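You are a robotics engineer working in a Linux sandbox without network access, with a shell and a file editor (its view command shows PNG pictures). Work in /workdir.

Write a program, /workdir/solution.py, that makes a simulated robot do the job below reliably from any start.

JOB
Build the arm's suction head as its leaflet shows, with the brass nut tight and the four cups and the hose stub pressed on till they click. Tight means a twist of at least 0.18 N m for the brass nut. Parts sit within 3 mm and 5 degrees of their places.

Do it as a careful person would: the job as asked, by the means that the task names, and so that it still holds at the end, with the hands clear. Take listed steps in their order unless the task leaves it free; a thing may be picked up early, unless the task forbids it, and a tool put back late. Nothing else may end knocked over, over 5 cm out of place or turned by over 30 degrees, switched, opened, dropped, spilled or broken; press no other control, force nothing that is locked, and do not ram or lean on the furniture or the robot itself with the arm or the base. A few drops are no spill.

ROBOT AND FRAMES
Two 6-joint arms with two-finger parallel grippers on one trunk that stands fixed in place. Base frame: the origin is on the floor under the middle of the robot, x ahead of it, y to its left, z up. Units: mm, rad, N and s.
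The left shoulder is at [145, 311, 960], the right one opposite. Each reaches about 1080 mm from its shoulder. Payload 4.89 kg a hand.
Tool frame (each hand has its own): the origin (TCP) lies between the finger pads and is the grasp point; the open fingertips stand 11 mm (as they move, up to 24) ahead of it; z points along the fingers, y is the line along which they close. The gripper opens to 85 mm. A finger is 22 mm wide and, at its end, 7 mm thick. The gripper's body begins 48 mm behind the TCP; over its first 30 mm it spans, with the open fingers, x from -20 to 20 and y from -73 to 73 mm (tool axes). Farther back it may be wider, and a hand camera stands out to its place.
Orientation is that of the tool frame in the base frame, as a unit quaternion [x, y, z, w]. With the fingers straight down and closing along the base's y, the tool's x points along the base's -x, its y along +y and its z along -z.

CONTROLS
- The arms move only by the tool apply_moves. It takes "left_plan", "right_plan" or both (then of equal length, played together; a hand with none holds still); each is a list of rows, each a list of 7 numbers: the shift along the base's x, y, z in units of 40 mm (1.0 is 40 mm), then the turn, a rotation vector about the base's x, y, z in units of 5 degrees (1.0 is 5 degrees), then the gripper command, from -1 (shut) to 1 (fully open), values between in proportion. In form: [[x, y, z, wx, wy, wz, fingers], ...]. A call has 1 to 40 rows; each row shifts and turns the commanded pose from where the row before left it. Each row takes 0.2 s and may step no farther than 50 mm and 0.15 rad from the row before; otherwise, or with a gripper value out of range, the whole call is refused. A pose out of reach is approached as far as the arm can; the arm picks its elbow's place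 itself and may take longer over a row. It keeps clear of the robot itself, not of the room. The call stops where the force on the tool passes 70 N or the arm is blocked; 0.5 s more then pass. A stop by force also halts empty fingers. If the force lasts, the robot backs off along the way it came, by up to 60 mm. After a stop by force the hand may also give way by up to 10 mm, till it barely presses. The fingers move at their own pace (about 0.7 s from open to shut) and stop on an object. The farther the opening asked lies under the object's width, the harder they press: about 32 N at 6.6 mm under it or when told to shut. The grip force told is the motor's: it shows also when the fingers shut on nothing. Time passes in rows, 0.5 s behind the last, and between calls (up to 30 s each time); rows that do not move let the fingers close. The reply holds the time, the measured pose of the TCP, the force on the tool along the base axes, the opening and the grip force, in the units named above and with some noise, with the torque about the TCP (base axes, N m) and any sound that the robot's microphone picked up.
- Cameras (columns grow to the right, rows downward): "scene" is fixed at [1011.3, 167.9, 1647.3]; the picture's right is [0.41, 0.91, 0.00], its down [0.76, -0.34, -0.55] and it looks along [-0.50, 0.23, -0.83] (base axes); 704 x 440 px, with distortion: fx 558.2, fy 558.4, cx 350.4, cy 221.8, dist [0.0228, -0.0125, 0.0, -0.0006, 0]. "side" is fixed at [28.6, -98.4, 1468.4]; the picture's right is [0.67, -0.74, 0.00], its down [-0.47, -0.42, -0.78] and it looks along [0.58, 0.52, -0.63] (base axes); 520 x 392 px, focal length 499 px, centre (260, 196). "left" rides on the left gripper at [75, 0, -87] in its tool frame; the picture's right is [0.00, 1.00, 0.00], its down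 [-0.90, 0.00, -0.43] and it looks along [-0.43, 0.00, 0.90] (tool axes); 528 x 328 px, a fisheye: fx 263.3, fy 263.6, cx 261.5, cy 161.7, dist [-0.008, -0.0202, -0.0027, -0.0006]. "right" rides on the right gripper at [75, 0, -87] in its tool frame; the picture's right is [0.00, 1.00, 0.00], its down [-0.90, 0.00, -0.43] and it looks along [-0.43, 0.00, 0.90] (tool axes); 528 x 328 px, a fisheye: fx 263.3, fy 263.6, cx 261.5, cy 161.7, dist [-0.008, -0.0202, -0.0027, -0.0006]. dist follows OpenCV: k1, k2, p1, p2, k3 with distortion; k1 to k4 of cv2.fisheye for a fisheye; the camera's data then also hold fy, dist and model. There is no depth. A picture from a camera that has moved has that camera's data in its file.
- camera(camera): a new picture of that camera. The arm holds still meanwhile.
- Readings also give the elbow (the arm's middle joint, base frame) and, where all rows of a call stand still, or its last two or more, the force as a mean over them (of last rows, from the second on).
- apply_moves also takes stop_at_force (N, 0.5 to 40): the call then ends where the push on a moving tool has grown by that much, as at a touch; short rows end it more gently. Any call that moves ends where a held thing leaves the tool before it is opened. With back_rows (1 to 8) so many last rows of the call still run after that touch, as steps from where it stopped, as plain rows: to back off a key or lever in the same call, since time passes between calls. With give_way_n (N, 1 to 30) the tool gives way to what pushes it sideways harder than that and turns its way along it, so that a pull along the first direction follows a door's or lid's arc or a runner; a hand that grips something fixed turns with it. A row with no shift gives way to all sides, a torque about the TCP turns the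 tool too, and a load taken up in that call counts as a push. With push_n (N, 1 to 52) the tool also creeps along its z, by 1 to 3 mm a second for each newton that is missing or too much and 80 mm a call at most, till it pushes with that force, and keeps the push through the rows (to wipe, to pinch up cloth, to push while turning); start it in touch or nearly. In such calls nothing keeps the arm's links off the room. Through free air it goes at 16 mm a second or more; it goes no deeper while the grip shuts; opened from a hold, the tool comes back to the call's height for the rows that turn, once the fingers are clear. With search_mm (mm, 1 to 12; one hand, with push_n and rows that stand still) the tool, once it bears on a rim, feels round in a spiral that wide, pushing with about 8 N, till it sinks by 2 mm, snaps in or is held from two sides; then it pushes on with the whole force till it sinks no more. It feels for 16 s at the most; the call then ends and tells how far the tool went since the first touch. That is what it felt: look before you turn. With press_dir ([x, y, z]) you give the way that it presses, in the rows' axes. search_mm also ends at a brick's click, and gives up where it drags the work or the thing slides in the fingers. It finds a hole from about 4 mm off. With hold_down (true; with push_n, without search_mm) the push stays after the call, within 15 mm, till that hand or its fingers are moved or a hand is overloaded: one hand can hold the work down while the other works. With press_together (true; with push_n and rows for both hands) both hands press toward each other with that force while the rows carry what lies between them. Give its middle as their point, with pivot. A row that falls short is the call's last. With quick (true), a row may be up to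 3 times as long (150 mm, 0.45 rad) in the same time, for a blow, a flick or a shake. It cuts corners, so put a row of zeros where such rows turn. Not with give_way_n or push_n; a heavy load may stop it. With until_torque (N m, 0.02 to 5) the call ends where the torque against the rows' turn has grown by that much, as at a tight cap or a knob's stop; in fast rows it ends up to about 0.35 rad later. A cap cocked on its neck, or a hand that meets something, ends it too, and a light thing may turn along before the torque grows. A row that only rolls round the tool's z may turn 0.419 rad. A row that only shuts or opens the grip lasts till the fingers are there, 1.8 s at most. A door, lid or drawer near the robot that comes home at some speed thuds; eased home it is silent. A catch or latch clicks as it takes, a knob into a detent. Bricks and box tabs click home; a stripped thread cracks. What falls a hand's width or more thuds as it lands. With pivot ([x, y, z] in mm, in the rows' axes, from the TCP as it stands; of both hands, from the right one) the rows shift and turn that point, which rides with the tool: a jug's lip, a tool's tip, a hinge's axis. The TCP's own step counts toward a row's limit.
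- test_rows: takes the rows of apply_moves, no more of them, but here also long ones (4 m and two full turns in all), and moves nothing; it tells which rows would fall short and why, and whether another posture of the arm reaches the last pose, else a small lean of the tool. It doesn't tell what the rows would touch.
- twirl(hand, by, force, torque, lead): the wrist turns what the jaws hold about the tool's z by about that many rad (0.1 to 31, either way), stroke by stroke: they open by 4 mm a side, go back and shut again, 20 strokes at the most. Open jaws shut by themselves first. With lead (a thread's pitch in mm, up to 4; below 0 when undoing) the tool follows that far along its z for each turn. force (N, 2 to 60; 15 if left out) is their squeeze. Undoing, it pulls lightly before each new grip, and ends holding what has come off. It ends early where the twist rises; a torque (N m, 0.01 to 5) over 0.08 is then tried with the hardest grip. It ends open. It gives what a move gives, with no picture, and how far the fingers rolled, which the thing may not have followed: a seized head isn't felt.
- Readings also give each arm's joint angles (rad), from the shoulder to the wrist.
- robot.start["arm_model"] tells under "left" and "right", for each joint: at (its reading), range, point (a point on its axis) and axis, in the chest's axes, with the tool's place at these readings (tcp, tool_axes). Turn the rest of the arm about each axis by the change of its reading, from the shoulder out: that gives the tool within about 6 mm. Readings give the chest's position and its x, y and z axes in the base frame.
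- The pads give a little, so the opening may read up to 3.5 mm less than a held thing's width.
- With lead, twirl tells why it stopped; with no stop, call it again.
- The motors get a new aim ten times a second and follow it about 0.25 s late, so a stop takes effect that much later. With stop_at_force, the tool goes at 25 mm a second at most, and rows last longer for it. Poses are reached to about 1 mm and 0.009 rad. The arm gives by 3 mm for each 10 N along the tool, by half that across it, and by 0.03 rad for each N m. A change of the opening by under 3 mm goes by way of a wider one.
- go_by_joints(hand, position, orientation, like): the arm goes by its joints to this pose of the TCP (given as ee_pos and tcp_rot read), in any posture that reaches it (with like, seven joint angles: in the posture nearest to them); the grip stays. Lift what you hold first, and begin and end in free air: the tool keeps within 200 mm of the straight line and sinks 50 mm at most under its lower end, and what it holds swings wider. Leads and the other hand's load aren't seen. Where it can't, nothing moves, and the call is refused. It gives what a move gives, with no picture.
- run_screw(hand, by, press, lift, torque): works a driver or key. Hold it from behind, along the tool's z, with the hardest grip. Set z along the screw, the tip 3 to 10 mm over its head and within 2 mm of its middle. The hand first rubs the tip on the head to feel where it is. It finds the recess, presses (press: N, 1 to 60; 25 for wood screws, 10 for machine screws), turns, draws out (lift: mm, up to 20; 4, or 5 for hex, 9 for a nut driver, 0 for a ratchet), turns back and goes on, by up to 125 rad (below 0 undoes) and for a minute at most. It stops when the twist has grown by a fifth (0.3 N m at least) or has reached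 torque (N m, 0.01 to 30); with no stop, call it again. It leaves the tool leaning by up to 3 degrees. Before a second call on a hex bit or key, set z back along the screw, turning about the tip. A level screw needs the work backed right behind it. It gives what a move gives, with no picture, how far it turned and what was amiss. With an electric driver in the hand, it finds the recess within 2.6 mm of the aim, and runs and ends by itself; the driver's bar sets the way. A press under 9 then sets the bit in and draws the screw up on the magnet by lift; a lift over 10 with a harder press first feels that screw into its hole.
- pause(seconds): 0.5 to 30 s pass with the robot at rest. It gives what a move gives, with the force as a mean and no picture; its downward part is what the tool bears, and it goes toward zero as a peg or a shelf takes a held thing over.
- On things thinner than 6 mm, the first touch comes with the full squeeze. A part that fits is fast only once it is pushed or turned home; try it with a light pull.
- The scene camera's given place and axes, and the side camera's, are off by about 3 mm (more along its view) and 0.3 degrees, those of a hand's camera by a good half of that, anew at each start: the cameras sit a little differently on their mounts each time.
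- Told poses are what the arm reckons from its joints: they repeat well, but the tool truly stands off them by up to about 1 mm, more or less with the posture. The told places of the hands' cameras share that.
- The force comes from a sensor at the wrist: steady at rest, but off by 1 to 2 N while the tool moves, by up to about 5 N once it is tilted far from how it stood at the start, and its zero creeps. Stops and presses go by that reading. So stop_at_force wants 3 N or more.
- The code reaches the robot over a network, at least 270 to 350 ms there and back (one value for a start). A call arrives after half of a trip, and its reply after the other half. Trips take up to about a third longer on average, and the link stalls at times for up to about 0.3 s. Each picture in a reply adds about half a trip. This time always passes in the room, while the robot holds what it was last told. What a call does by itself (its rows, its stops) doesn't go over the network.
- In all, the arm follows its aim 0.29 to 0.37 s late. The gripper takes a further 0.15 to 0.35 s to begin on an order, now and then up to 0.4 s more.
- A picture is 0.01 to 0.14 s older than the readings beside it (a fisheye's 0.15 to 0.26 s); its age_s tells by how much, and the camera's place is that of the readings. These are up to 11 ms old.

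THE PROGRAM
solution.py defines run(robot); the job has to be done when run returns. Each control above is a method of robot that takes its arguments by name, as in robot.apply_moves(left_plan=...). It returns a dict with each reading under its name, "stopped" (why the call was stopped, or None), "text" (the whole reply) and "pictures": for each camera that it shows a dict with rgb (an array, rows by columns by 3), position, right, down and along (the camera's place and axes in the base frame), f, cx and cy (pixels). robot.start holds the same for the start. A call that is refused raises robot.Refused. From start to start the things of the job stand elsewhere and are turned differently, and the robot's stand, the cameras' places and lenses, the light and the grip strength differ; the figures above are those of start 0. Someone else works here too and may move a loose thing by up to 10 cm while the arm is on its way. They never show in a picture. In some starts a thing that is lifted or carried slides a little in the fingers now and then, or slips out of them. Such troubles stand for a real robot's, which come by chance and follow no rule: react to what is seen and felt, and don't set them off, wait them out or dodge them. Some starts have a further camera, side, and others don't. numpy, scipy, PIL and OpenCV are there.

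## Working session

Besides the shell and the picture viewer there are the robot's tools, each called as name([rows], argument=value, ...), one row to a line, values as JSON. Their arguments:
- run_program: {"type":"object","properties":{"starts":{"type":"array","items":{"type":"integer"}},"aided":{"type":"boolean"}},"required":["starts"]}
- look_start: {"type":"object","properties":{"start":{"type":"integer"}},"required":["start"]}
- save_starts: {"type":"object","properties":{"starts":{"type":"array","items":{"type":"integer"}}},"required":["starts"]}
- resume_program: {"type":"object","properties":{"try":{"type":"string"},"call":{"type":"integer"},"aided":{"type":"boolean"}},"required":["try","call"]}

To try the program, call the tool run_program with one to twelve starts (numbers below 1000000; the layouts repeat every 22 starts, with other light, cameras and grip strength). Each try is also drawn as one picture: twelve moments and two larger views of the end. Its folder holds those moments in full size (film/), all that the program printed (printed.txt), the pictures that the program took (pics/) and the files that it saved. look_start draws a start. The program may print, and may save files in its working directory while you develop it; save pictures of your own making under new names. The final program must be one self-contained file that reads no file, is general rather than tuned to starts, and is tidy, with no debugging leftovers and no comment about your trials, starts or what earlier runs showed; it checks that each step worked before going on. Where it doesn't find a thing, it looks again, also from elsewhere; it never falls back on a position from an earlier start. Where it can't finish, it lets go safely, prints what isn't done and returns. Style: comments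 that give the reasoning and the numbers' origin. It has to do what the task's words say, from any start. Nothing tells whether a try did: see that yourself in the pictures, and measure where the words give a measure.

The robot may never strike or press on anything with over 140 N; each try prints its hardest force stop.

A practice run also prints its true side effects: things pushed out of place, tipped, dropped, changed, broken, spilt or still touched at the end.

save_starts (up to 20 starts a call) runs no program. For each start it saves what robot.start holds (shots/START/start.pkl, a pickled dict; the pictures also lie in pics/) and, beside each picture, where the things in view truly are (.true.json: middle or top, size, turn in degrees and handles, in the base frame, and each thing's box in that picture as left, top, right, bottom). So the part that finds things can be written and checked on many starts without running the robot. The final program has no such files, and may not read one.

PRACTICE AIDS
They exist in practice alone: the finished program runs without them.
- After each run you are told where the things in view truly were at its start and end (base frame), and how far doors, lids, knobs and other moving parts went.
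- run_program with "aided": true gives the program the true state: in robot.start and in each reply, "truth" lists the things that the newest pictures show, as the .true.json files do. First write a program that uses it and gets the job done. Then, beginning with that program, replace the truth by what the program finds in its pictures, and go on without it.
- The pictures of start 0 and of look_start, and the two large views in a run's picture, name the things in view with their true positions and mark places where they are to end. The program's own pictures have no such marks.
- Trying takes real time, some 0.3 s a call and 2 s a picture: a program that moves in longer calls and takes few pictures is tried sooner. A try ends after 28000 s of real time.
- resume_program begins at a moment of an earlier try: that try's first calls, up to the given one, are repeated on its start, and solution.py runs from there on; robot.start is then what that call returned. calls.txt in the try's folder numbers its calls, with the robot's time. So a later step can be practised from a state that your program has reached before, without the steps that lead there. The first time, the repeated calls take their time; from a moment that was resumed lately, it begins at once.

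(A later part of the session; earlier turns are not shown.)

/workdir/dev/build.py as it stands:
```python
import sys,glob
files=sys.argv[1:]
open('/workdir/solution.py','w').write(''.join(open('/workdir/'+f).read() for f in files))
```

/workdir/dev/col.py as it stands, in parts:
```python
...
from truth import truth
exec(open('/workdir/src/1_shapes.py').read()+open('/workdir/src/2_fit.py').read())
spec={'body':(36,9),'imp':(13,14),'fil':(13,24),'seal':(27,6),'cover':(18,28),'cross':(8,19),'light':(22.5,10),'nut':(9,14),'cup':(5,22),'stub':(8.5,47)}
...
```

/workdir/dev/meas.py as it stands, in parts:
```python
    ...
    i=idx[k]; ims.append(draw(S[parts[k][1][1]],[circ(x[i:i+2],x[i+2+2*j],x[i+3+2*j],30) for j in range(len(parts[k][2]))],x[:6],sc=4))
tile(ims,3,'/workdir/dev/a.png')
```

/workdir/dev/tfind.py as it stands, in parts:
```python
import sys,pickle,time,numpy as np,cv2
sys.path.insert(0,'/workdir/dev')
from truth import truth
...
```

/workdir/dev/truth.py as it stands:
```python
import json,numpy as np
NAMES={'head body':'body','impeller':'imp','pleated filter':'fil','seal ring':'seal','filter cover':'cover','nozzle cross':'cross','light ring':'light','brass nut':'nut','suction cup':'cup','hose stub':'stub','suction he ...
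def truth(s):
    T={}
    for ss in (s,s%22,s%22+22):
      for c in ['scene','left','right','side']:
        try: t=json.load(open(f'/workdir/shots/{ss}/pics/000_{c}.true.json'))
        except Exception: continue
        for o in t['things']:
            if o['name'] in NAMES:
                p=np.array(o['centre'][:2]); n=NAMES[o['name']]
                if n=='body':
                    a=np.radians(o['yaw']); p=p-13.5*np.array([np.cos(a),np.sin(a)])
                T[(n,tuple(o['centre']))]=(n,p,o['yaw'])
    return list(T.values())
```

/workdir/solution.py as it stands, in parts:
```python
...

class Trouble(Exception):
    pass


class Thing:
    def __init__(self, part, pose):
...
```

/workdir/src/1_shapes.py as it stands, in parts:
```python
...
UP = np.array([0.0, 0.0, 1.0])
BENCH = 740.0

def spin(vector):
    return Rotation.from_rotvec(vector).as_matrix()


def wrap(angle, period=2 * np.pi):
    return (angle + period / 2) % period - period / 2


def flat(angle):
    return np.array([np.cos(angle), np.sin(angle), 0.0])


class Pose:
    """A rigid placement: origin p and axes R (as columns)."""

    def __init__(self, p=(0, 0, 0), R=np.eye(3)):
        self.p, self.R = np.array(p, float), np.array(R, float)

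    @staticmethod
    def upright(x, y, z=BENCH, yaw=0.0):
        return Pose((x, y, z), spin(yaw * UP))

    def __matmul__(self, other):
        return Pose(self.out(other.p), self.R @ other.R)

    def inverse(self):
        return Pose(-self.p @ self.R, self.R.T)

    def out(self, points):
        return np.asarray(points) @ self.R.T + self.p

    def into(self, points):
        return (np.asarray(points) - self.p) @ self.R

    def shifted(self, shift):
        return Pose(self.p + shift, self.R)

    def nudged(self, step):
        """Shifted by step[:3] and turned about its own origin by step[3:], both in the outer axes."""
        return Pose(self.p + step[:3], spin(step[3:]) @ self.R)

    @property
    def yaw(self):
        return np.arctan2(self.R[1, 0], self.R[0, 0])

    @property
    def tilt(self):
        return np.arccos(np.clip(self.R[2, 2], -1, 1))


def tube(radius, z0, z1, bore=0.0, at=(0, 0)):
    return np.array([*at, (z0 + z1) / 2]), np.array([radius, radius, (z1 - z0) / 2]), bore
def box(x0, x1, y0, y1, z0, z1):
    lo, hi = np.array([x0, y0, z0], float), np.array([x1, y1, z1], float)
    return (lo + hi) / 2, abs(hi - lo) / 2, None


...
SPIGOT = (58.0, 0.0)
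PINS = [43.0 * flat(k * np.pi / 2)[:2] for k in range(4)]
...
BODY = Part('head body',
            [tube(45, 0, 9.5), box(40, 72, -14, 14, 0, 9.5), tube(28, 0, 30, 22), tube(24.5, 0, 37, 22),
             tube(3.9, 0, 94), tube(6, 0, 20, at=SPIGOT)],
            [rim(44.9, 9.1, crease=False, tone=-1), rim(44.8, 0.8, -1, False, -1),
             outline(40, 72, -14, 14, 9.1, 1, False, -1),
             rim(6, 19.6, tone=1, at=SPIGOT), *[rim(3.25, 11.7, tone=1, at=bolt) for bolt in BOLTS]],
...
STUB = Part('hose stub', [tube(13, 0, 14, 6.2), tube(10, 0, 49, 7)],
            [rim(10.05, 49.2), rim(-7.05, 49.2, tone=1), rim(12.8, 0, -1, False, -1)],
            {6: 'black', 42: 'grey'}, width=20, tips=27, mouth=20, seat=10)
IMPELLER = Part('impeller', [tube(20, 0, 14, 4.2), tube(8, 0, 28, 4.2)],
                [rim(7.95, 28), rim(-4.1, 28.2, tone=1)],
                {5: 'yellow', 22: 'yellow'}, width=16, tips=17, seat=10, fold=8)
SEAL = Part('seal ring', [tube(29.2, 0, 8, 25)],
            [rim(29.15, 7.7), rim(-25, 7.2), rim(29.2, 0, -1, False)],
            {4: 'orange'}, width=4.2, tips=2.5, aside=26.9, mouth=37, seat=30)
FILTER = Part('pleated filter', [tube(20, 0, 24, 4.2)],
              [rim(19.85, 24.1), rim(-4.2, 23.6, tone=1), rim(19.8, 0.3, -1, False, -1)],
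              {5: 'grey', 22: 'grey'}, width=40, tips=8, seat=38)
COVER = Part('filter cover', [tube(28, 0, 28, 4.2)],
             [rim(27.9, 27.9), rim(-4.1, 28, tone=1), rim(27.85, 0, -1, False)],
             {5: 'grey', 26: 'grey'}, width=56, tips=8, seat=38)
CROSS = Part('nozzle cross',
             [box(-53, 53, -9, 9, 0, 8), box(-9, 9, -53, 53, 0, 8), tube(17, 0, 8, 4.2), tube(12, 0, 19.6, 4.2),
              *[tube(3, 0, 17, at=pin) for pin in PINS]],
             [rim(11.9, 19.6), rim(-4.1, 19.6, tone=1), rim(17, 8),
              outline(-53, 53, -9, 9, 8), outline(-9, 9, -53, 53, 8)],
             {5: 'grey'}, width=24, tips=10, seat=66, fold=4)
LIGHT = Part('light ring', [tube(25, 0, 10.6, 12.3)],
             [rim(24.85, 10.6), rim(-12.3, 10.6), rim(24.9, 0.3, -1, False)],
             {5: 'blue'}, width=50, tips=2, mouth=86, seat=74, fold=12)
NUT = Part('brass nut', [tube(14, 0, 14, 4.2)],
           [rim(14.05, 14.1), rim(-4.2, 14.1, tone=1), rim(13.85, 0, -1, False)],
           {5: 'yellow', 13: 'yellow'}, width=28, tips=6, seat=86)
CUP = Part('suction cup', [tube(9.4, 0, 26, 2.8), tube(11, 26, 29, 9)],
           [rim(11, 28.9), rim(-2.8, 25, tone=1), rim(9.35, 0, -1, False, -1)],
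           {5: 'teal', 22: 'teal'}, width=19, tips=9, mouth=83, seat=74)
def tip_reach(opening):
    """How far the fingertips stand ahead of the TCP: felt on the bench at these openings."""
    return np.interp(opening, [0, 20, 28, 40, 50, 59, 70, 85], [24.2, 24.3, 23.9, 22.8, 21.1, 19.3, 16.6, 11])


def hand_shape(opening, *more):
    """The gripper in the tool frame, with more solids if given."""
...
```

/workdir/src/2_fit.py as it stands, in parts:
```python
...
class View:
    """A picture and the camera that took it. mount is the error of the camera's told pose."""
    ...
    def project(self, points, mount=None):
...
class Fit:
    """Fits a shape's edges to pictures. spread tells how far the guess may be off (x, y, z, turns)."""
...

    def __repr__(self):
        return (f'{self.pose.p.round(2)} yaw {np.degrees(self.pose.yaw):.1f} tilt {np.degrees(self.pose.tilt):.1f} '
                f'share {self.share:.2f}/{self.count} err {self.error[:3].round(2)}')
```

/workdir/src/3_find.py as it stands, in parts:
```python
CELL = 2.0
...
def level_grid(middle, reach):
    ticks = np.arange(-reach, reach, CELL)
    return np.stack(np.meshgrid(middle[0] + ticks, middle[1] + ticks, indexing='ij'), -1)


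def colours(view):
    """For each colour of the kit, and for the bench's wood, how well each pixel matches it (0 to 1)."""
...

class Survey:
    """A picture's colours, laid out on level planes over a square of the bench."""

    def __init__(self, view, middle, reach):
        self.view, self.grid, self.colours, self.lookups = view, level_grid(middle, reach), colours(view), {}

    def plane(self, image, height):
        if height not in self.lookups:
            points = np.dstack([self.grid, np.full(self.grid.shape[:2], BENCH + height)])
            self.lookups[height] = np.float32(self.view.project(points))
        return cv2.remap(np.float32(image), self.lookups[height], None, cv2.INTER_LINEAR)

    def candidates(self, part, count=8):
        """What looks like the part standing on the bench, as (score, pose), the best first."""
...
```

```bash
cd /workdir; python - <<'E'
s=open('src/3_find.py').read()
s=s.replace('''    def __init__(self, view, middle, reach):
        self.view, self.grid, self.colours, self.lookups = view, level_grid(middle, reach), colours(view), {}
''','''    def __init__(self, view, middle, reach, ignore=()):
        self.view, self.grid, self.lookups = view, level_grid(middle, reach), {}
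        covered = silhouettes(view, ignore)
        self.colours = {name: np.where(covered, name == 'bench', match) for name, match in colours(view).items()}
''')
s=s.replace('''class Survey:''','''def silhouettes(view, shapes):
    """The pixels that these parts cover, and a few more all round."""
    mask = np.zeros(view.rgb.shape[:2], np.uint8)
    for part, pose in shapes:
        cv2.fillConvexPoly(mask, cv2.convexHull(np.int32(view.project(pose.out(part.skin)))), 1)
    return cv2.dilate(mask, np.ones((9, 9))) > 0


class Survey:''')
s+='''

def best_fit(view, part, guess, others=lambda pose: (), reach=6.0):
    """The best fit near a guess whose turn is not known. others gives what stands around a pose."""
    turns = np.arange(0, 2 * np.pi / part.fold, np.radians(6 if part is CROSS else 10)) if part in (BODY, CROSS) else [0]
    poses = [guess @ Pose.upright(0, 0, 0, turn) for turn in turns]
    fit = max((Fit([view], part, pose, others=others(pose), reach=reach) for pose in poses), key=lambda f: f.weight)
    return Fit([view], part, fit.pose, others=others(fit.pose), reach=2)


def with_lamps(view, pose):
    """The light ring's pose, turned so that its x points at one of the twelve white lamps."""
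    angles = np.linspace(0, 2 * np.pi, 144, endpoint=False)
    pixels = np.float32(view.project(pose.p + [19 * flat(a) + LIGHT.height * UP for a in angles]))
    red = cv2.remap(view.rgb[..., 0], pixels[None], None, cv2.INTER_LINEAR)[0]
    return Pose.upright(*pose.p, np.angle(red @ np.exp(12j * angles)) / 12)


class Thing:
    def __init__(self, part, pose):
        self.part, self.pose = part, pose


class Bench:
    """What is known of the bench: where it is bare, where the loose parts stand, and the head so far."""
    MIDDLE, REACH = (620, 100), 700

    def __init__(self):
        self.loose, self.mistaken = [], []
        self.body, self.fitted = None, []
        self.grid = level_grid(self.MIDDLE, self.REACH)
        self.bare, self.pale = np.zeros((2, *self.grid.shape[:2]), np.float32)

    def head(self, body=None):
        body = body or self.body
        return [(BODY, body)] + [(part, body @ pose) for part, pose in self.fitted] if body else []

    def standing(self, but=None):
        return [(thing.part, thing.pose) for thing in self.loose if thing is not but] + self.head()

    def survey(self, view, wanted):
        """Finds the wanted parts in a picture of the whole bench: the surest first, one to a place."""
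        survey = Survey(view, self.MIDDLE, self.REACH, self.head())
        found = [(score, part, pose) for part in set(wanted) for score, pose in survey.candidates(part)]
        wanted, self.loose = list(wanted), []
        for score, part, pose in sorted(found, key=lambda f: -f[0]):
            taken = [thing.pose.p for thing in self.loose] + [p for other, p in self.mistaken if other is part]
            if part in wanted and score > 0.35 and all(np.linalg.norm(pose.p - p) > 35 for p in taken):
                wanted.remove(part)
                self.loose.append(Thing(part, pose))

    def map(self, view):
        """Adds a picture to the map of bare wood; what is not bare in any picture counts as clutter."""
        survey = Survey(view, self.MIDDLE, self.REACH, self.standing())
        self.bare = np.maximum(self.bare, cv2.blur(survey.plane(survey.colours['bench'], 0), (3, 3)))
        self.pale = np.maximum(self.pale, cv2.blur(survey.plane(survey.colours['grey'], 0), (25, 25)))
        _, labels, stats, _ = cv2.connectedComponentsWithStats(
            cv2.morphologyEx(np.uint8(self.bare > 0.5), cv2.MORPH_OPEN, np.ones((5, 5))))
        top = np.uint8(labels == 1 + stats[1:, cv2.CC_STAT_AREA].argmax())
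        self.margin = CELL * cv2.distanceTransform(top, cv2.DIST_L2, 5)
        depth = CELL * cv2.distanceTransform(1 - top, cv2.DIST_L2, 5)
        heights = np.minimum(2.5 * depth, np.where(self.pale > 0.25, 265, 30))
        points = np.dstack([self.grid, BENCH + heights])[::4, ::4]
        self.clutter = points[(depth[::4, ::4] > 2) & (depth[::4, ::4] < 200)]

    def obstacles(self, near, but=None):
        points = np.vstack([self.clutter, *[pose.out(part.skin) for part, pose in self.standing(but)]])
        return points[np.hypot(*(points - near)[:, :2].T) < 400]

    def free_spot(self, part, near, limits):
        """A bare spot for a part near a place, within limits, a list of (arm, farthest)."""
        grid, room = self.grid[::4, ::4], self.margin[::4, ::4]
        for other, pose in self.standing():
            elbow_room = 50 * (other is BODY)
            room = np.minimum(room, np.linalg.norm(grid - pose.p[:2], axis=2) - other.radius - elbow_room)
        rating = np.minimum(room - part.radius, 50) - 0.06 * np.linalg.norm(grid - near[:2], axis=2)
        rating[room < part.radius + 8] = -np.inf
        for arm, farthest in limits:
            distance = np.linalg.norm(grid - arm.shoulder[:2], axis=2)
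            rating[(distance > farthest) | (distance < 380)] = -np.inf
        if rating.max() == -np.inf:
            raise Trouble(f'there is no free spot for the {part.name}')
        return np.append(grid[np.unravel_index(rating.argmax(), rating.shape)], BENCH)

    def recognise(self, view, thing):
        """Measures a loose part in a close picture; it may have been moved by a hand's width."""
        part, guess = thing.part, thing.pose.p
        found = Survey(view, guess, 170, self.head()).candidates(part, 4)
        for score, pose in sorted(found, key=lambda f: np.linalg.norm(f[1].p - guess) / 300 - f[0]):
            others = [(o, p) for o, p in self.standing(thing) if np.linalg.norm(p.p - pose.p) > 25]
            fit = score > 0.3 and best_fit(view, part, pose, lambda _: others)
            note('seen', part.name, score, fit)
            if fit and fit.good:
                thing.pose = with_lamps(view, fit.pose) if part is LIGHT else fit.pose
                self.loose = [t for t in self.loose if t is thing or np.linalg.norm(t.pose.p - thing.pose.p) > 25]
                return True
        return False

    def guide(self):
        """Which part of the head shows its place best: the cross once it is on, as it hides the body."""
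        return next((k for k, (part, _) in enumerate(self.head()) if part is CROSS), 0)

    def follow_head(self, view, held=()):
        """Measures the head where it was last seen."""
        shapes = self.head()
        part, pose = shapes.pop(self.guide())
        fit = Fit([view], part, pose, others=[*shapes, *held], reach=4)
        note('head', part.name, fit)
        if fit.good:
            self.body = fit.pose @ pose.inverse() @ self.body
        return fit.good

    def find_head(self, view, held=()):
        """Measures the head when it may have been shifted or turned."""
        for _, guess in Survey(view, self.body.p, 170).candidates(BODY, 2):
            fit = best_fit(view, BODY, guess, lambda pose: [*self.head(pose)[1:], *held], reach=10)
            note('find head', guess.p, fit)
            if fit.good:
                self.body = fit.pose
                return True
        return False
'''
open('src/3_find.py','w').write(s)

s=open('src/2_fit.py').read()
s=s.replace('''    @staticmethod
    def slide(''','''    @property
    def good(self):
        return self.share > 0.5 and self.count >= 20

    @property
    def weight(self):
        return self.share * np.sqrt(self.count)

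    @staticmethod
    def slide(''')
open('src/2_fit.py','w').write(s)

s=open('src/1_shapes.py').read()
s=s.replace('''def spin(vector):''','''class Trouble(Exception):
    """A step did not work out."""


def spin(vector):''')
open('src/1_shapes.py','w').write(s)
E
cat > src/4_arm.py <<'E'


# ---------------------------------------------------------------- moving

DOWN = np.diag([1.0, -1.0, -1.0])
CAMERA = Pose((75, 0, -87.8), spin([0, -0.4456, 0]) @ spin([0, 0, np.pi / 2]))
CAMERA_CASE = box(40, 100, -26, 26, -130, -70)
STILL = np.zeros(6)


def tool(p, yaw, lean=0.0):
    """Fingers down with the camera on the side of yaw, then leant so that the camera comes on top."""
    return Pose(p, spin(yaw * UP) @ spin([0, -lean, 0]) @ DOWN)


class Arm:
    UPPER_AND_FORE, ASIDE, AHEAD, HAND = 817.0, 134.0, 100.0, 242.0
    LAST_JOINT = 2.95

    def __init__(self, robot, name):
        self.robot, self.name = robot, name
        self.side = 1 if name == 'left' else -1
        self.shoulder = np.add(robot.start['chest position'], robot.start['arm_model'][name]['point'][0])
        self.offset, self.mount = np.zeros(3), np.zeros(6)
        self.asked, self.sunk, self.clicked = 85.0, 0.0, False
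        self.read(robot.start)

    def read(self, reply):
        self.reply = reply
        self.told = Pose(reply[f'{self.name}_ee_pos'], Rotation.from_quat(reply[f'{self.name}_tcp_rot']).as_matrix())
        self.opening = reply[f'{self.name}_width']
        self.force = np.array(reply[f'{self.name}_contact_force'])
        self.twist = reply[f'{self.name}_ft_torque'][2]
        self.last_joint = reply[f'{self.name}_joint angles'][-1]
        self.clicked |= 'snap' in reply['text']

    @property
    def pose(self):
        return self.told.shifted(self.offset)

    def distance(self, p):
        return np.hypot(*(p - self.shoulder)[:2])

    def posture(self, pose):
        """For a tool pose: the bearing of the arm's plane, the last joint's angle, the length of arm
        to spare, and the middles of the wrist's three housings."""
        wrist = pose.out([0, 0, -self.HAND]) - self.shoulder
        heading = np.arctan2(wrist[1], wrist[0]) + self.side * np.arcsin(min(self.ASIDE / np.hypot(*wrist[:2]), 1))
        across = flat(heading + np.pi / 2)
        ahead = np.cross(pose.R[:, 2], across)
        ahead /= np.linalg.norm(ahead)
        corner = wrist - self.AHEAD * ahead
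        return (heading, np.arctan2(-ahead @ pose.R[:, 1], -ahead @ pose.R[:, 0]),
                self.UPPER_AND_FORE - np.hypot(corner @ flat(heading), corner[2]),
                self.shoulder + [wrist, corner, corner + self.side * self.ASIDE * across])

    def easy_yaw(self, p):
        """The tool's yaw over a place with the last joint in the middle of its range."""
        return self.posture(tool(p, 0))[0] + np.pi

    def rows(self, start, goal, step):
        """A straight way, turning in the sense that keeps the last joint off its stops."""
        turn = sum(self.posture(goal)[:2]) - sum(self.posture(start)[:2])
        turn += wrap(goal.yaw - start.yaw - turn)
        tip = Rotation.from_matrix(start.R.T @ spin(-turn * UP) @ goal.R).as_rotvec()
        count = int(np.ceil(max(np.linalg.norm(goal.p - start.p) / step,
                                np.hypot(turn, np.linalg.norm(tip)) / 0.14, 1)))
        axes = [spin(t * turn * UP) @ start.R @ spin(t * tip) for t in np.linspace(0, 1, count + 1)]
        return [[*(goal.p - start.p) / count / 40, *Rotation.from_matrix(b @ a.T).as_rotvec(degrees=True) / 5]
                for a, b in zip(axes, axes[1:])]

    def play(self, rows, **options):
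        """Runs rows, 40 to a call, and returns why they were stopped, if they were."""
        plan = [[*map(float, row), self.asked / 42.5 - 1] for row in rows]
        for first in range(0, len(plan), 40):
            self.read(self.robot.apply_moves(**{f'{self.name}_plan': plan[first:first + 40]}, **options))
            if self.reply['stopped']:
                self.sunk = 0.0
                return self.reply['stopped']
        if 'push_n' in options:
            self.sunk = 0.385 * options['push_n']
        return None

    def way(self, goals, step):
        poses = [self.pose.shifted(self.sunk * self.pose.R[:, 2]), *goals]
        self.sunk = 0.0
        return [row for a, b in zip(poses, poses[1:]) for row in self.rows(a, b, step)]

    def go(self, *goals, step=45.0, settle=0):
        """Through free air; settle adds rows of rest, so that a picture taken next is sharp and true."""
        stopped = self.play(self.way(goals, step) + [STILL] * settle)
        if stopped:
            raise Trouble(f'the {self.name} arm was stopped ({stopped})')

    def feel(self, shift, force=6.0):
        """Moves slowly until the tool meets something, and tells whether it did."""
        return bool(self.play(self.way([self.pose.shifted(shift)], 8.0), stop_at_force=force))

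    def push(self, force, **options):
        return self.play([STILL] * 3, push_n=force, **options)

    def rolling(self, by, pace=0.41):
        """Rows that turn the tool about its own z, clockwise from above."""
        count = max(int(np.ceil(abs(by) / pace)), 1)
        return [[0, 0, 0, *self.told.R[:, 2] * np.degrees(by / count) / 5]] * count

    def grip(self, opening):
        self.asked = float(np.clip(opening, 0, 85))
        self.play([STILL] * 2)

    def look(self):
        view = View(self.robot.camera(camera=self.name)['pictures'][self.name], self.mount)
        view.tool = view.told @ CAMERA.inverse()
        view.hidden_by = [(hand_shape(self.opening), view.tool)]
        self.offset = view.tool.p - self.told.p
        return view
E
cat > src/5_job.py <<'E'


# ---------------------------------------------------------------- the job

STEPS = [(STUB, SPIGOT), *[(part, (0, 0)) for part in (IMPELLER, SEAL, FILTER, COVER, CROSS, LIGHT, NUT)],
         *[(CUP, pin) for pin in PINS]]
ALL_ROUND = np.radians(np.arange(0, 360, 7.5))
OVER_PARTS, OVER_HEAD, OVER_ALL = BENCH + 58, BENCH + 112, BENCH + 320
WORKING_REACH = 810.0
LEVEL = np.array([3, 3, 0.01, 1e-3, 1e-3, 0.1])
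FREE = np.array([3, 3, 3, 0.1, 0.1, 0.1])
PITCH = 1.25
CROSS_LEAD = np.radians(2.0)


def grasp(part, p, yaw, lean):
    """The tool pose for a part at p. A leaning hand pinches with the low corner of its pads."""
    pose = tool((0, 0, 0), yaw, lean)
    pinch = p + part.tips * UP - part.aside * flat(yaw + np.pi / 2) - 3 * bool(lean) * flat(yaw)
    return pose.shifted(pinch - pose.out([-11 * bool(lean), 0, tip_reach(part.width)]))


class Load:
    """A part in a hand. held is its pose in the tool frame."""

    def __init__(self, arm, part, view, pose):
        self.arm, self.part = arm, part
        self.held = view.tool.inverse() @ pose
        self.bias = (view.tool.inverse() @ Fit([view], part, pose, FREE, reach=2).pose).p - self.held.p

    @property
    def pose(self):
        return self.arm.pose @ self.held

    def check(self):
        if abs(self.arm.opening - self.part.width) > min(4, 0.6 * self.part.width):
            raise Trouble(f'the {self.part.name} is not in the fingers')

    def measure(self, view, others):
        """Sees whether the part has slid in the fingers, and how far."""
        self.check()
        expected = view.tool @ self.held
        level = Fit([view], self.part, expected, LEVEL, others, reach=3)
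        note('held', level, (level.pose.p - expected.p).round(2))
        if level.good and np.linalg.norm(level.pose.p - expected.p) < 0.8:
            self.held = view.tool.inverse() @ level.pose
            return
        fit = max((Fit([view], self.part, expected.shifted(-drop * UP), FREE, others, reach=3) for drop in (0, 3, 6, 9)),
                  key=lambda f: f.weight)
        note('SLID', fit, (fit.pose.p - expected.p).round(2), self.bias.round(2))
        if fit.good:
            self.held = (view.tool.inverse() @ fit.pose).shifted(-self.bias)


class Job:
    def __init__(self, robot):
        self.robot, self.bench, self.load = robot, Bench(), None
        self.builder, self.helper = Arm(robot, 'left'), Arm(robot, 'right')
        self.parked = set()

    # ---- getting about

    def best_pose(self, arm, poses, opening, but=None):
        """Of the tool poses in reach, the one with the most room round it and the least turning."""
        points = self.bench.obstacles(poses[0].p, but)
        close = points[np.linalg.norm(points - poses[0].p, axis=1) < 260]
        tall = points[points[:, 2] > BENCH + 80]
        hand, now, rated = hand_shape(opening, CAMERA_CASE), sum(arm.posture(arm.pose)[:2]), [(-np.inf, -np.inf, None)]
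        for pose in poses:
            heading, roll, slack, wrist = arm.posture(pose)
            if abs(roll) < arm.LAST_JOINT - 0.1 and min(slack, arm.posture(pose.shifted(115 * UP))[2]) > 15:
                room = min(hand.distance(pose.into(close)).min(initial=15),
                           np.linalg.norm(tall[:, None] - wrist, axis=2).min(initial=100) - 62)
                rated.append((room - 0.8 * abs(heading + roll - now) - 0.3 * roll ** 2, room, pose))
        return max(rated, key=lambda r: r[0])[1:]

    def travel(self, arm, goal, clear=OVER_HEAD):
        """Up, across and, from a great height, down again: to over a goal, with all that hangs from the hand clear."""
        for other in {self.builder, self.helper} - {arm} - self.parked:
            self.park(other)
        self.parked.discard(arm)
        below = max(25, -(goal.R @ self.load.held.p)[2]) if self.load else 25
        start, end = arm.pose, goal.shifted(max(clear + below - goal.p[2], 0) * UP)
        level = max(start.p[2], end.p[2])
        way = [pose.shifted((level - pose.p[2]) * UP) for pose in (start, end) if pose.p[2] < level - 8]
        arm.go(*way, end, settle=2)

    def park(self, arm):
        """Beside the robot's own shoulder, above the leaflets' height."""
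        p = np.array([380, 480 * arm.side, OVER_ALL])
        arm.go(arm.pose.shifted(max(OVER_ALL - arm.pose.p[2], 0) * UP), tool(p, arm.easy_yaw(p)))
        self.parked.add(arm)

    # ---- finding

    def wanted(self):
        return [BODY] * (self.bench.body is None) + [part for part, _ in STEPS[len(self.bench.fitted):]]

    def scene(self):
        return View(self.robot.camera(camera='scene')['pictures']['scene'])

    def search(self, part):
        """Looks over the whole bench again: with the scene camera, then with the hand's from several places."""
        arm = self.builder
        places = [thing.pose.p for thing in self.bench.loose] + [pose.p for _, pose in self.bench.head()]
        middle = np.mean(places or [(600, 0, BENCH)], axis=0)
        self.park(arm)
        self.bench.survey(self.scene(), self.wanted())
        for shift in ((0, 0, 0), (-130, 130, 0), (130, -130, 0), (-130, -130, 0)):
            if any(thing.part is part for thing in self.bench.loose):
                return
            p = middle + shift
            p += (arm.shoulder - p) * max(1 - 720 / arm.distance(p), 0)
            self.travel(arm, tool((*p[:2], OVER_ALL), arm.easy_yaw(p)))
            known = self.bench.loose
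            self.bench.survey(arm.look(), self.wanted())
            self.bench.loose = [t for t in known if t.part is not part] + [t for t in self.bench.loose if t.part is part]
        if not any(thing.part is part for thing in self.bench.loose):
            raise Trouble(f'the {part.name} is nowhere to be seen')

    def plan_grasp(self, thing):
        """The arm, lean and pose to take a thing with: upright by the builder if that can be done."""
        part, plans = thing.part, []
        ways = [(self.builder, 0), (self.builder, 15), (self.builder, 25), (self.helper, 0), (self.helper, 15),
                (self.helper, 25), (self.builder, 35), (self.helper, 35)]
        for arm, lean in [(self.builder, 30), (self.helper, 30)] if part is SEAL else ways:
            poses = [grasp(part, thing.pose.p, yaw, np.radians(lean)) for yaw in ALL_ROUND]
            room, pose = self.best_pose(arm, poses, part.width + 16, thing)
            plans.append((room, arm, np.radians(lean), pose))
            if room > 2:
                break
        room, arm, lean, pose = max(plans, key=lambda plan: plan[0])
        if pose is None:
            raise Trouble(f'the {part.name} is out of reach')
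        note('plan', part.name, arm.name, np.degrees(lean), 'room', room, 'distance', arm.distance(pose.p))
        return arm, lean, pose

    def approach(self, part):
        """Brings a hand over the part and measures it there. Returns the thing, the arm, its lean and its yaw."""
        for _ in range(7):
            if not any(thing.part is part for thing in self.bench.loose):
                self.search(part)
            thing = min((t for t in self.bench.loose if t.part is part), key=lambda t: self.builder.distance(t.pose.p))
            arm, lean, pose = self.plan_grasp(thing)
            arm.asked, guess = part.width + 16, thing.pose.p
            self.travel(arm, pose)
            if not self.bench.recognise(arm.look(), thing):
                self.bench.loose.remove(thing)
                self.bench.mistaken.append((part, guess))
            elif np.linalg.norm(thing.pose.p - guess) < 25:
                room, _ = self.best_pose(arm, [grasp(part, thing.pose.p, pose.yaw, lean)], arm.asked, thing)
                if room > 2 or np.linalg.norm(thing.pose.p - guess) < 3:
                    return thing, arm, lean, pose.yaw
        raise Trouble(f'the {part.name} could not be found')

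    # ---- taking and setting down

    def take(self, thing, arm, lean, yaw):
        part = thing.part
        pose = grasp(part, thing.pose.p, yaw, lean)
        gap = part.height - part.tips + 10
        arm.go(pose.shifted(gap * UP))
        if arm.feel(pose.p - arm.pose.p, 5) and arm.pose.p[2] > pose.p[2] + 2:
            raise Trouble(f'the fingers met something on their way to the {part.name}')
        arm.grip(0)
        view = arm.look()
        fit = Fit([view], part, thing.pose, others=self.bench.standing(thing), reach=3)
        note('gripped', fit)
        self.bench.loose.remove(thing)
        self.load = Load(arm, part, view, fit.pose if fit.good else thing.pose)
        self.load.check()

    def release(self):
        arm, part = self.load.arm, self.load.part
        arm.grip(part.width + (4 if part is IMPELLER else 8))
        self.load = None
        self.travel(arm, arm.pose)

    def set_down(self):
        """Stands the load on a free spot that the builder reaches well."""
        load = self.load
        arm, part, start = load.arm, load.part, load.pose
        spot = self.bench.free_spot(part, start.p, [(self.builder, WORKING_REACH - 30), (arm, 860)])
        poses = [Pose.upright(*spot, start.yaw + turn) @ load.held.inverse() for turn in ALL_ROUND]
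        room, pose = self.best_pose(arm, poses, part.width + 8)
        note('set down', spot, 'room', room)
        way = np.linspace(start.p, spot, 30)
        past_body = any(np.hypot(*(way - p.p)[:, :2].T).min() < part.radius + 110
                        for other, p in self.bench.standing() if other is BODY)
        self.travel(arm, pose, OVER_HEAD if past_body else OVER_PARTS)
        load.measure(arm.look(), self.bench.standing())
        arm.go(arm.pose.shifted((BENCH + 30 - load.pose.p[2]) * UP))
        arm.feel(-38 * UP, 5)
        note('touched at', load.pose.p)
        self.bench.loose.append(Thing(part, Pose.upright(*load.pose.p[:2], yaw=load.pose.yaw)))
        self.release()

    def fetch(self, part):
        """Ends with the part in the builder's hand. One that it cannot take upright is first brought nearer."""
        for _ in range(3):
            thing, arm, lean, yaw = self.approach(part)
            self.take(thing, arm, lean, yaw)
            if arm is self.builder and (not lean or part is SEAL):
                return
            self.set_down()
        raise Trouble(f'the {part.name} could not be brought within reach')

    # ---- getting ready

    def prepare(self):
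        bench, view = self.bench, View(self.robot.start['pictures']['scene'])
        bench.survey(view, self.wanted())
        bench.map(view)
        self.builder, self.helper = sorted((self.builder, self.helper), key=lambda arm: sum(
            np.clip(arm.distance(t.pose.p) - (WORKING_REACH if t.part is BODY else 880), 0, 60) for t in bench.loose))
        note('builder', self.builder.name, [(t.part.name, t.pose.p[:2]) for t in bench.loose])
        for _ in range(3):
            thing, arm, lean, yaw = self.approach(BODY)
            bench.map(self.scene())
            if self.builder.distance(thing.pose.p) < WORKING_REACH:
                bench.loose.remove(thing)
                bench.body = thing.pose
                return self.calibrate()
            self.take(thing, arm, lean, yaw)
            self.set_down()
        raise Trouble('the head body could not be brought within reach')

    def calibrate(self):
        """Finds how the builder's camera sits on its mount, from six pictures of the body."""
        arm, views, p = self.builder, [], self.bench.body.p
        for roll, height, back in ((0, 140, 0), (0, 200, 0), (2, 140, 0), (2, 140, 55), (-2, 140, 55), (-2, 200, -20)):
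            yaw = arm.easy_yaw(p) + roll
            self.travel(arm, tool(p + height * UP - back * flat(yaw), yaw))
            views.append(arm.look())
        fit = Fit(views, BODY, self.bench.body, calibrate=True)
        note('calibrated', fit, fit.mount.round(4))
        if fit.share < 0.75:
            raise Trouble('the pictures of the head body do not agree')
        arm.mount, self.bench.body = fit.mount, fit.pose

    # ---- building

    def see_head(self, view):
        """Measures the head in this picture or, if it is not where it was, looks for it from higher up."""
        arm, bench = self.builder, self.bench
        held = [(self.load.part, view.tool @ self.load.held)] if self.load else []
        if bench.follow_head(view, held):
            return True
        for roll in (0, 2, -2):
            yaw = arm.easy_yaw(bench.body.p) + roll
            self.travel(arm, tool(bench.body.p + 190 * UP - 30 * flat(yaw), yaw))
            view = arm.look()
            held = [(self.load.part, view.tool @ self.load.held)] if self.load else []
            if bench.find_head(view, held) and bench.follow_head(view, held):
                return False
        raise Trouble('the head is not to be seen')

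    def seat(self, part, at):
        frame = self.bench.head()[self.bench.guide()][1]
        return Pose.upright(*frame.out([*at, 0])[:2], BENCH + part.seat, frame.yaw + CROSS_LEAD * (part is CROSS))

    def aim(self, at):
        """Brings the load over its seat, its foot just above the shaft, pin or spigot."""
        load = self.load
        arm, part = load.arm, load.part
        for _ in range(4):
            seat = self.seat(part, at)
            turns = np.arange(part.fold) * 2 * np.pi / part.fold if part in (CROSS, LIGHT) else ALL_ROUND
            poses = [seat @ Pose.upright(0, 0, 0, turn) @ load.held.inverse() for turn in turns]
            room, pose = self.best_pose(arm, poses, part.width + 8)
            note('room', room)
            if pose is None:
                raise Trouble('the head is out of reach')
            self.travel(arm, pose)
            load.check()
            if part.mouth < BODY.height and not self.see_head(arm.look()):
                continue
            arm.go(pose.shifted(self.seat(part, at).p - seat.p + (part.mouth + 9 - part.seat) * UP), settle=2)
            view = arm.look()
            load.measure(view, self.bench.head())
            if not self.see_head(view):
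                continue
            seat = self.seat(part, at)
            shift = (seat.p - load.pose.p) * [1, 1, 0]
            turn = wrap(seat.yaw - load.pose.yaw, 2 * np.pi / part.fold) if part in (CROSS, LIGHT) else 0
            note('shift', shift.round(2), 'turn', np.degrees(turn), 'tilt', np.degrees(load.pose.tilt))
            if np.linalg.norm(shift) < 4 and load.pose.tilt < 0.05:
                goal = load.pose.nudged([*shift[:2], BENCH + part.mouth + 3 - load.pose.p[2], 0, 0, turn])
                return arm.go(goal @ load.held.inverse())
        raise Trouble(f'the {part.name} could not be lined up')

    def gap(self):
        return self.load.pose.p[2] - BENCH - self.load.part.seat

    def lower(self, within):
        """Lets the load down until it is within so many mm of its seat."""
        arm = self.builder
        for attempt in range(4):
            if attempt == 2:
                arm.push(10, search_mm=3)
            arm.feel(-(self.gap() + 5) * UP)
            self.load.check()
            note('gap', self.gap())
            if self.gap() < within:
                return
        raise Trouble(f'the {self.load.part.name} sticks {self.gap():.0f} mm above its seat')

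    def snap_on(self):
        arm = self.builder
        arm.clicked = False
        self.lower(4.5)
        for force in (12, 20, 26):
            if arm.clicked:
                return
            arm.push(force)
            note('gap', self.gap())
        if not arm.clicked:
            raise Trouble(f'the {self.load.part.name} did not click')

    def regrip_nut(self, height, joint):
        arm = self.builder
        arm.grip(NUT.width + 9)
        arm.play(arm.way([arm.pose.shifted((height - arm.pose.p[2]) * UP)], 45) + arm.rolling(arm.last_joint - joint))
        arm.grip(0)
        self.load.check()

    def screw_on(self):
        arm = self.builder
        self.lower(9)
        top, home, turned = arm.pose.p[2], arm.pose.p[2] - self.gap(), 0.0
        for _ in range(11):
            before = arm.last_joint
            resisted = arm.play(arm.rolling(before + arm.LAST_JOINT), push_n=8, until_torque=0.08)
            turned += before - arm.last_joint
            note('turned', turned)
            height = max(top - PITCH * turned / (2 * np.pi), home)
            if resisted and turned > 30:
                break
            self.regrip_nut(height, arm.LAST_JOINT)
        else:
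            raise Trouble('the brass nut does not run home')
        for force in (18, 22):
            self.regrip_nut(height, max(arm.last_joint, -2))
            arm.push(force)
            if arm.play(arm.rolling(0.5, 0.04), push_n=force, until_torque=0.28) or arm.twist > 0.27:
                return
        raise Trouble('the brass nut does not get tight')

    def mount(self, part, at):
        arm, bench = self.builder, self.bench
        self.fetch(part)
        self.aim(at)
        if part is NUT:
            self.screw_on()
        elif part in (STUB, CUP):
            self.snap_on()
        else:
            self.lower(6 if part is SEAL else 3.5)
        place = Pose.upright(*self.seat(part, at).p, self.load.pose.yaw)
        bench.fitted.append((part, bench.body.inverse() @ place))
        self.release()
        view = arm.look()
        if not self.see_head(view):
            view = arm.look()
        *others, (_, place) = bench.head()
        fit = Fit([view], part, place, np.array([0.4, 0.4, 3, 0.05, 0.05, 0.1]), others, reach=2)
        note('placed', fit, (fit.pose.p - place.p).round(2))
        if part in (CROSS, LIGHT, NUT):
            note('body', Fit([view], BODY, bench.body, others=bench.head()[1:], reach=2), np.degrees(bench.body.yaw))

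    def free_hand(self):
        """After a step that failed: what is still held goes back on the bench, and the hands go up."""
        load = self.load
        if load and load.arm.opening > 0.4 * load.part.width:
            self.travel(load.arm, load.arm.pose)
            self.set_down()
        self.load = None
        for arm in {self.builder, self.helper} - self.parked:
            self.travel(arm, arm.pose)

    def persist(self, step, *args):
        for attempt in range(3):
            try:
                return step(*args)
            except Trouble as trouble:
                print(f'Trying again: {trouble}.')
                self.free_hand()
                self.bench.mistaken.clear()
        return step(*args)

    def build(self):
        self.persist(self.prepare)
        for part, at in STEPS:
            note('=====', part.name)
            self.persist(self.mount, part, at)


def run(robot):
    job = Job(robot)
    try:
        job.build()
        print('The suction head is built.')
    except (Trouble, robot.Refused) as trouble:
        print(f'Giving up: {trouble}. Not fitted: {", ".join(part.name for part in job.wanted())}.')
        job.free_hand()
    job.park(job.builder)
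E
cat > dev/debug.py <<'E'


import pickle, traceback
SHOTS, CALLS, LOG = [], [0], []
def note(*a):
    LOG.append('    ' + ' '.join(str(round(float(x), 2) if isinstance(x, (float, np.floating)) else x) for x in a))
_print = print
def print(*a):
    note('PRINT', *a); _print(*a)
Fit.__repr__ = lambda self: (f'{self.pose.p.round(2)} yaw {np.degrees(self.pose.yaw):.1f} tilt {np.degrees(self.pose.tilt):.1f} share {self.share:.2f}/{self.count}')
class Spy:
    def __init__(self, robot):
        self.robot, self.start, self.Refused = robot, robot.start, robot.Refused
    def apply_moves(self, **k):
        r = self.robot.apply_moves(**k); CALLS[0] += 1
        n = 'left' if 'left_plan' in k else 'right'
        extra = ' '.join(l.split('; the commanded')[0][:200] for l in r['text'].split('\n') if not l.startswith(('left', 'right', 'chest', 't:', 'truth')))
        o = {a: b for a, b in k.items() if 'plan' not in a}
        y = np.degrees(Pose(R=Rotation.from_quat(r[n + '_tcp_rot']).as_matrix()).yaw)
        LOG.append(f"#{CALLS[0]} t={r['t']:.0f} {n[0]} n={len(k[n + '_plan'])} {o or ''} p={r[n + '_ee_pos']} y={y:.0f} F={r[n + '_contact_force']} T={r[n+'_ft_torque'][2]} w={r[n + '_width']} {extra}")
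        return r
    def camera(self, camera):
        r = self.robot.camera(camera=camera); CALLS[0] += 1
        arm = {a.name: a for a in (JOB[0].builder, JOB[0].helper)}.get(camera)
        T = r.get('truth') or []
        T = T['things'] if isinstance(T, dict) else T
        SHOTS.append(dict(r['pictures'][camera], tag=f'#{CALLS[0]}', cam=camera, width=arm and arm.opening, mount=arm.mount if arm else np.zeros(6), truth=T))
        near = [f"{o['name']} {o['centre']} {o['yaw']}" for o in T if arm and np.hypot(*(np.array(o['centre']) - arm.told.p)[:2]) < 32 and JOB[0].load and o['name'] == JOB[0].load.part.name]
        LOG.append(f'#{CALLS[0]} shot {len(SHOTS) - 1} {camera} {near or ""}')
        return r
JOB = []
_init = Job.__init__
def init(self, robot):
    JOB.append(self); _init(self, robot)
Job.__init__ = init
_run = run
def run(robot):
    try:
        _run(Spy(robot))
    except Exception:
        LOG.append(traceback.format_exc()); _print(LOG[-1])
    open('log.txt', 'w').write('\n'.join(LOG) + '\n')
    pickle.dump(SHOTS, open('shots.pkl', 'wb'))
E
python - <<'E'
s=open('/workdir/src/2_fit.py').read()
s=s[:s.index("\n    def __repr__")]
open('/workdir/src/2_fit.py','w').write(s)
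E
cat > dev/mk.sh <<'E'
cd /workdir; python dev/build.py src/1_shapes.py src/2_fit.py src/3_find.py src/4_arm.py src/5_job.py dev/debug.py "$@"; python -m pyflakes solution.py 2>/dev/null | head
E
sh dev/mk.sh; python -c "import solution"; df -h /workdir | tail -1
```

```text
/dev/vda        252G  1.9G   80G   3% /
```

```bash
cd /workdir; cat > dev/mock.py <<'E'
import sys,pickle,json,time,numpy as np,cv2
sys.path.insert(0,'/workdir/dev')
from truth import truth
exec(open('/workdir/solution.py').read())
PART=dict(body=BODY,imp=IMPELLER,fil=FILTER,seal=SEAL,cover=COVER,cross=CROSS,light=LIGHT,nut=NUT,cup=CUP,stub=STUB)
class FakeFit:
    def __init__(s,views,shape,guess,*a,**k): s.pose=guess; s.mount=np.zeros(6); s.share=1; s.count=100; s.good=True; s.weight=1
    def __repr__(s): return ''
Fit=FakeFit
class Robot:
    class Refused(Exception): pass
    def __init__(s,n):
        s.start=pickle.load(open(f'/workdir/shots/{n}/start.pkl','rb')); s.t=0
        s.pose={a:Pose(s.start[a+'_ee_pos'],Rotation.from_quat(s.start[a+'_tcp_rot']).as_matrix()) for a in('left','right')}
        s.w={'left':85,'right':85}; T=truth(n)
        s.things=[Thing(PART[k],Pose.upright(*p,yaw=np.radians(y))) for k,p,y in T if k!='leaf']
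        L=[t for t in T if t[0]=='leaf']; s.leaf=None; s.minroom=(999,); s.slack=999; s.roll=0; s.turned=0; s.target=None
        if L:
            P=Pose.upright(*L[0][1],yaw=np.radians(L[0][2])); g=np.mgrid[-210:211:10,0:298:10].reshape(2,-1).T
            s.leaf=P.out(np.c_[g[:,0],-96.5+g[:,1]*np.cos(1.1),g[:,1]*np.sin(1.1)])
    def apply_moves(s,**k):
        a='left' if 'left_plan' in k else 'right'; job=JOB[0]; arm=job.builder if job.builder.name==a else job.helper; stopped=None;text=''
        assert 1<=len(k[a+'_plan'])<=40
        for r in k[a+'_plan']:
            r=np.array(r); assert np.linalg.norm(r[:3])*40<=50 and abs(r[6])<=1
            assert np.linalg.norm(r[3:6])*np.radians(5)<=(0.419 if not r[:3].any() else 0.15)
            s.pose[a]=s.pose[a].nudged(np.r_[r[:3]*40,r[3:6]*np.radians(5)]); s.t+=0.2
            h,roll,slack,wr=arm.posture(s.pose[a]); s.slack=min(s.slack,slack); s.roll=max(s.roll,abs(roll))
            if s.leaf is not None:
                d=min(hand_shape(s.w[a],CAMERA_CASE).distance(s.pose[a].into(s.leaf)).min(),np.linalg.norm(s.leaf[:,None]-wr,axis=2).min()-62)
                s.minroom=min(s.minroom,(round(d),CALLS[0]+1))
            if 'until_torque' in k:
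                s.turned+=abs(r[5])*np.radians(5)
                if s.turned>38: stopped='torque'; break
        s.w[a]=(r[6]+1)*42.5
        if s.w[a]==0: s.w[a]=s.target.part.width
        if 'stop_at_force' in k and job.load:
            gap=job.load.pose.p[2]+s.pose[a].p[2]-arm.pose.p[2]-BENCH
            rest=0 if gap<0 else job.load.part.seat+6.5*(job.load.part is NUT)
            s.pose[a]=s.pose[a].shifted((rest-gap)*UP); stopped='force'; text='snap'
            if rest==0: s.target.pose=Pose.upright(*job.load.pose.p[:2],yaw=job.load.pose.yaw); s.moved.append((s.target.part,s.target.pose))
        s.t+=0.9
        return {'t':s.t,'stopped':stopped,'text':text,a+'_ee_pos':s.pose[a].p.round(1).tolist(),a+'_tcp_rot':Rotation.from_matrix(s.pose[a].R).as_quat(),a+'_width':s.w[a],a+'_contact_force':[0,0,0],a+'_ft_torque':[0,0,0],a+'_joint angles':[roll]}
    def camera(s,camera):
        s.t+=0.4
        if camera=='scene': return {'pictures':{'scene':s.start['pictures']['scene']}}
        c=s.pose[camera]@CAMERA
        return {'pictures':{camera:dict(s.start['pictures'][camera],position=c.p,right=c.R[:,0],down=c.R[:,1],along=c.R[:,2])}}
def recognise(self,view,thing):
    t=min((t for t in R.things if t.part is thing.part),key=lambda t:np.linalg.norm(t.pose.p-thing.pose.p))
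    if np.linalg.norm(t.pose.p-thing.pose.p)>100: note('NOT THERE'); return False
    thing.pose=t.pose; R.target=t; return True
Bench.recognise=recognise
ims=[]
for n in eval(sys.argv[1]):
    R=Robot(n); R.moved=[]; JOB.clear(); LOG.clear(); CALLS[0]=0; t0=time.time()
    try: _run(Spy(R))
    except Exception: traceback.print_exc()
    open(f'/tmp/mock{n}.txt','w').write('\n'.join(LOG))
    plans=[l.split() for l in LOG if l.startswith('    plan')]
    odd=[' '.join(p[1:]).replace('distance','d') for p in plans if p[-6]!=JOB[0].builder.name or (float(p[-5])>0 and p[1]!='seal') or float(p[-3])<4]
    _print(n,JOB[0].builder.name,f't={R.t:.0f} cpu={time.time()-t0:.0f} leaf',R.minroom,'slack',round(R.slack),'roll',round(R.roll,2),'relays',len(R.moved),'NOT',sum('NOT THERE' in l for l in LOG),[l for l in LOG if l.startswith('    room') and float(l.split()[1])<0 or 'set down' in l and float(l.split()[-1])<4])
    if '-v' in sys.argv: _print('     ',*odd,sep=' | ')
    b=JOB[0].bench; im=np.zeros((700,700,3),np.uint8); im[b.margin>0]=(150,190,220)
    for p in b.clutter: cv2.circle(im,tuple(int(x) for x in ((p[:2]-b.grid[0,0])/2)[::-1]),2,(0,0,int(min(255,p[2]-BENCH))),-1)
    X=lambda p:tuple(int(x) for x in ((p[:2]-b.grid[0,0])/2)[::-1])
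    if R.leaf is not None:
        for p in R.leaf[R.leaf[:,2]<745]: cv2.circle(im,X(p),2,(255,255,0),-1)
    for k,p,y in truth(n):
        if k!='leaf': cv2.circle(im,X(p),int(PART[k].radius/2),(0,120,0),1)
    for part,pose in R.moved: cv2.circle(im,X(pose.p),int(part.radius/2),(255,0,0),2)
    im=im[100:620,80:600].copy(); cv2.putText(im,str(n),(5,25),0,0.9,(255,255,255),2); ims.append(im)
while len(ims)%4: ims.append(ims[0]*0)
cv2.imwrite('/workdir/dev/a.png',np.vstack([np.hstack(ims[i:i+4]) for i in range(0,len(ims),4)]))
E
python dev/mock.py "range(12)" -v 2>&1 | grep -v 'is built'
```

```text
0 left t=338 cpu=5 leaf (32, 20) slack 116 roll 2.95 relays 0 NOT 0 ['    room -4.28']
     
1 right t=395 cpu=5 leaf (39, 37) slack -37 roll 2.95 relays 2 NOT 0 ['    room -4.39']
      | head body right 15.0 room 15.0 d 901.05 | head body right 15.0 room 15.0 d 910.11 | hose stub right 15.0 room 15.0 d 899.37 | hose stub right 15.0 room 15.0 d 903.08
2 right t=401 cpu=5 leaf (25, 115) slack 17 roll 2.95 relays 3 NOT 0 ['    room -4.37']
      | hose stub right 15.0 room 13.44 d 903.63 | pleated filter right 15.0 room 15.0 d 936.45
3 right t=403 cpu=5 leaf (999,) slack 4 roll 2.95 relays 3 NOT 0 ['    room -4.39']
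      | pleated filter right 15.0 room 15.0 d 934.47 | light ring right 35.0 room 15.0 d 1018.65 | suction cup right 15.0 room 15.0 d 948.06
4 right t=353 cpu=5 leaf (19, 106) slack 21 roll 2.95 relays 1 NOT 0 ['    room -0.03', '    room -4.35']
      | suction cup right 15.0 room 7.7 d 944.67
5 left t=458 cpu=5 leaf (18, 250) slack -19 roll 2.95 relays 5 NOT 0 ['    room -4.41']
      | head body left 15.0 room 15.0 d 892.11 | hose stub right 25.0 room 15.0 d 988.56 | pleated filter left 15.0 room 15.0 d 896.09 | brass nut left 25.0 room 15.0 d 982.14 | suction cup left 15.0 room 15.0 d 901.01
6 right t=453 cpu=5 leaf (44, 271) slack 11 roll 2.95 relays 6 NOT 0 ['    room -4.35']
      | pleated filter right 25.0 room 15.0 d 991.02 | nozzle cross right 15.0 room 15.0 d 900.44 | suction cup right 15.0 room 15.0 d 944.1 | suction cup right 15.0 room 15.0 d 949.37 | suction cup right 15.0 room 15.0 d 953.54
7 left t=350 cpu=7 leaf (28, 96) slack 64 roll 2.95 relays 0 NOT 1 ['    room -4.31']
     
8 right t=356 cpu=5 leaf (19, 120) slack 13 roll 2.95 relays 1 NOT 0 ['    room -4.35']
      | hose stub right 15.0 room 15.0 d 916.35 | hose stub right 15.0 room 15.0 d 922.79
9 right t=404 cpu=7 leaf (21, 150) slack 11 roll 2.95 relays 3 NOT 0 ['    room -4.28']
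      | hose stub right 25.0 room 15.0 d 951.46 | hose stub right 25.0 room 15.0 d 961.35 | brass nut right 15.0 room 15.0 d 897.03 | brass nut right 15.0 room 15.0 d 904.7
10 left t=361 cpu=6 leaf (19, 123) slack 19 roll 2.95 relays 1 NOT 0 ['    room -4.26']
      | brass nut left 15.0 room 15.0 d 829.34 | brass nut left 15.0 room 15.0 d 833.54
11 right t=422 cpu=6 leaf (999,) slack 9 roll 2.95 relays 4 NOT 0 ['    room -4.26']
      | hose stub right 15.0 room 15.0 d 923.32 | pleated filter right 15.0 room 15.0 d 955.19 | light ring right 15.0 room 11.73 d 901.71 | suction cup right 15.0 room 15.0 d 926.01
```

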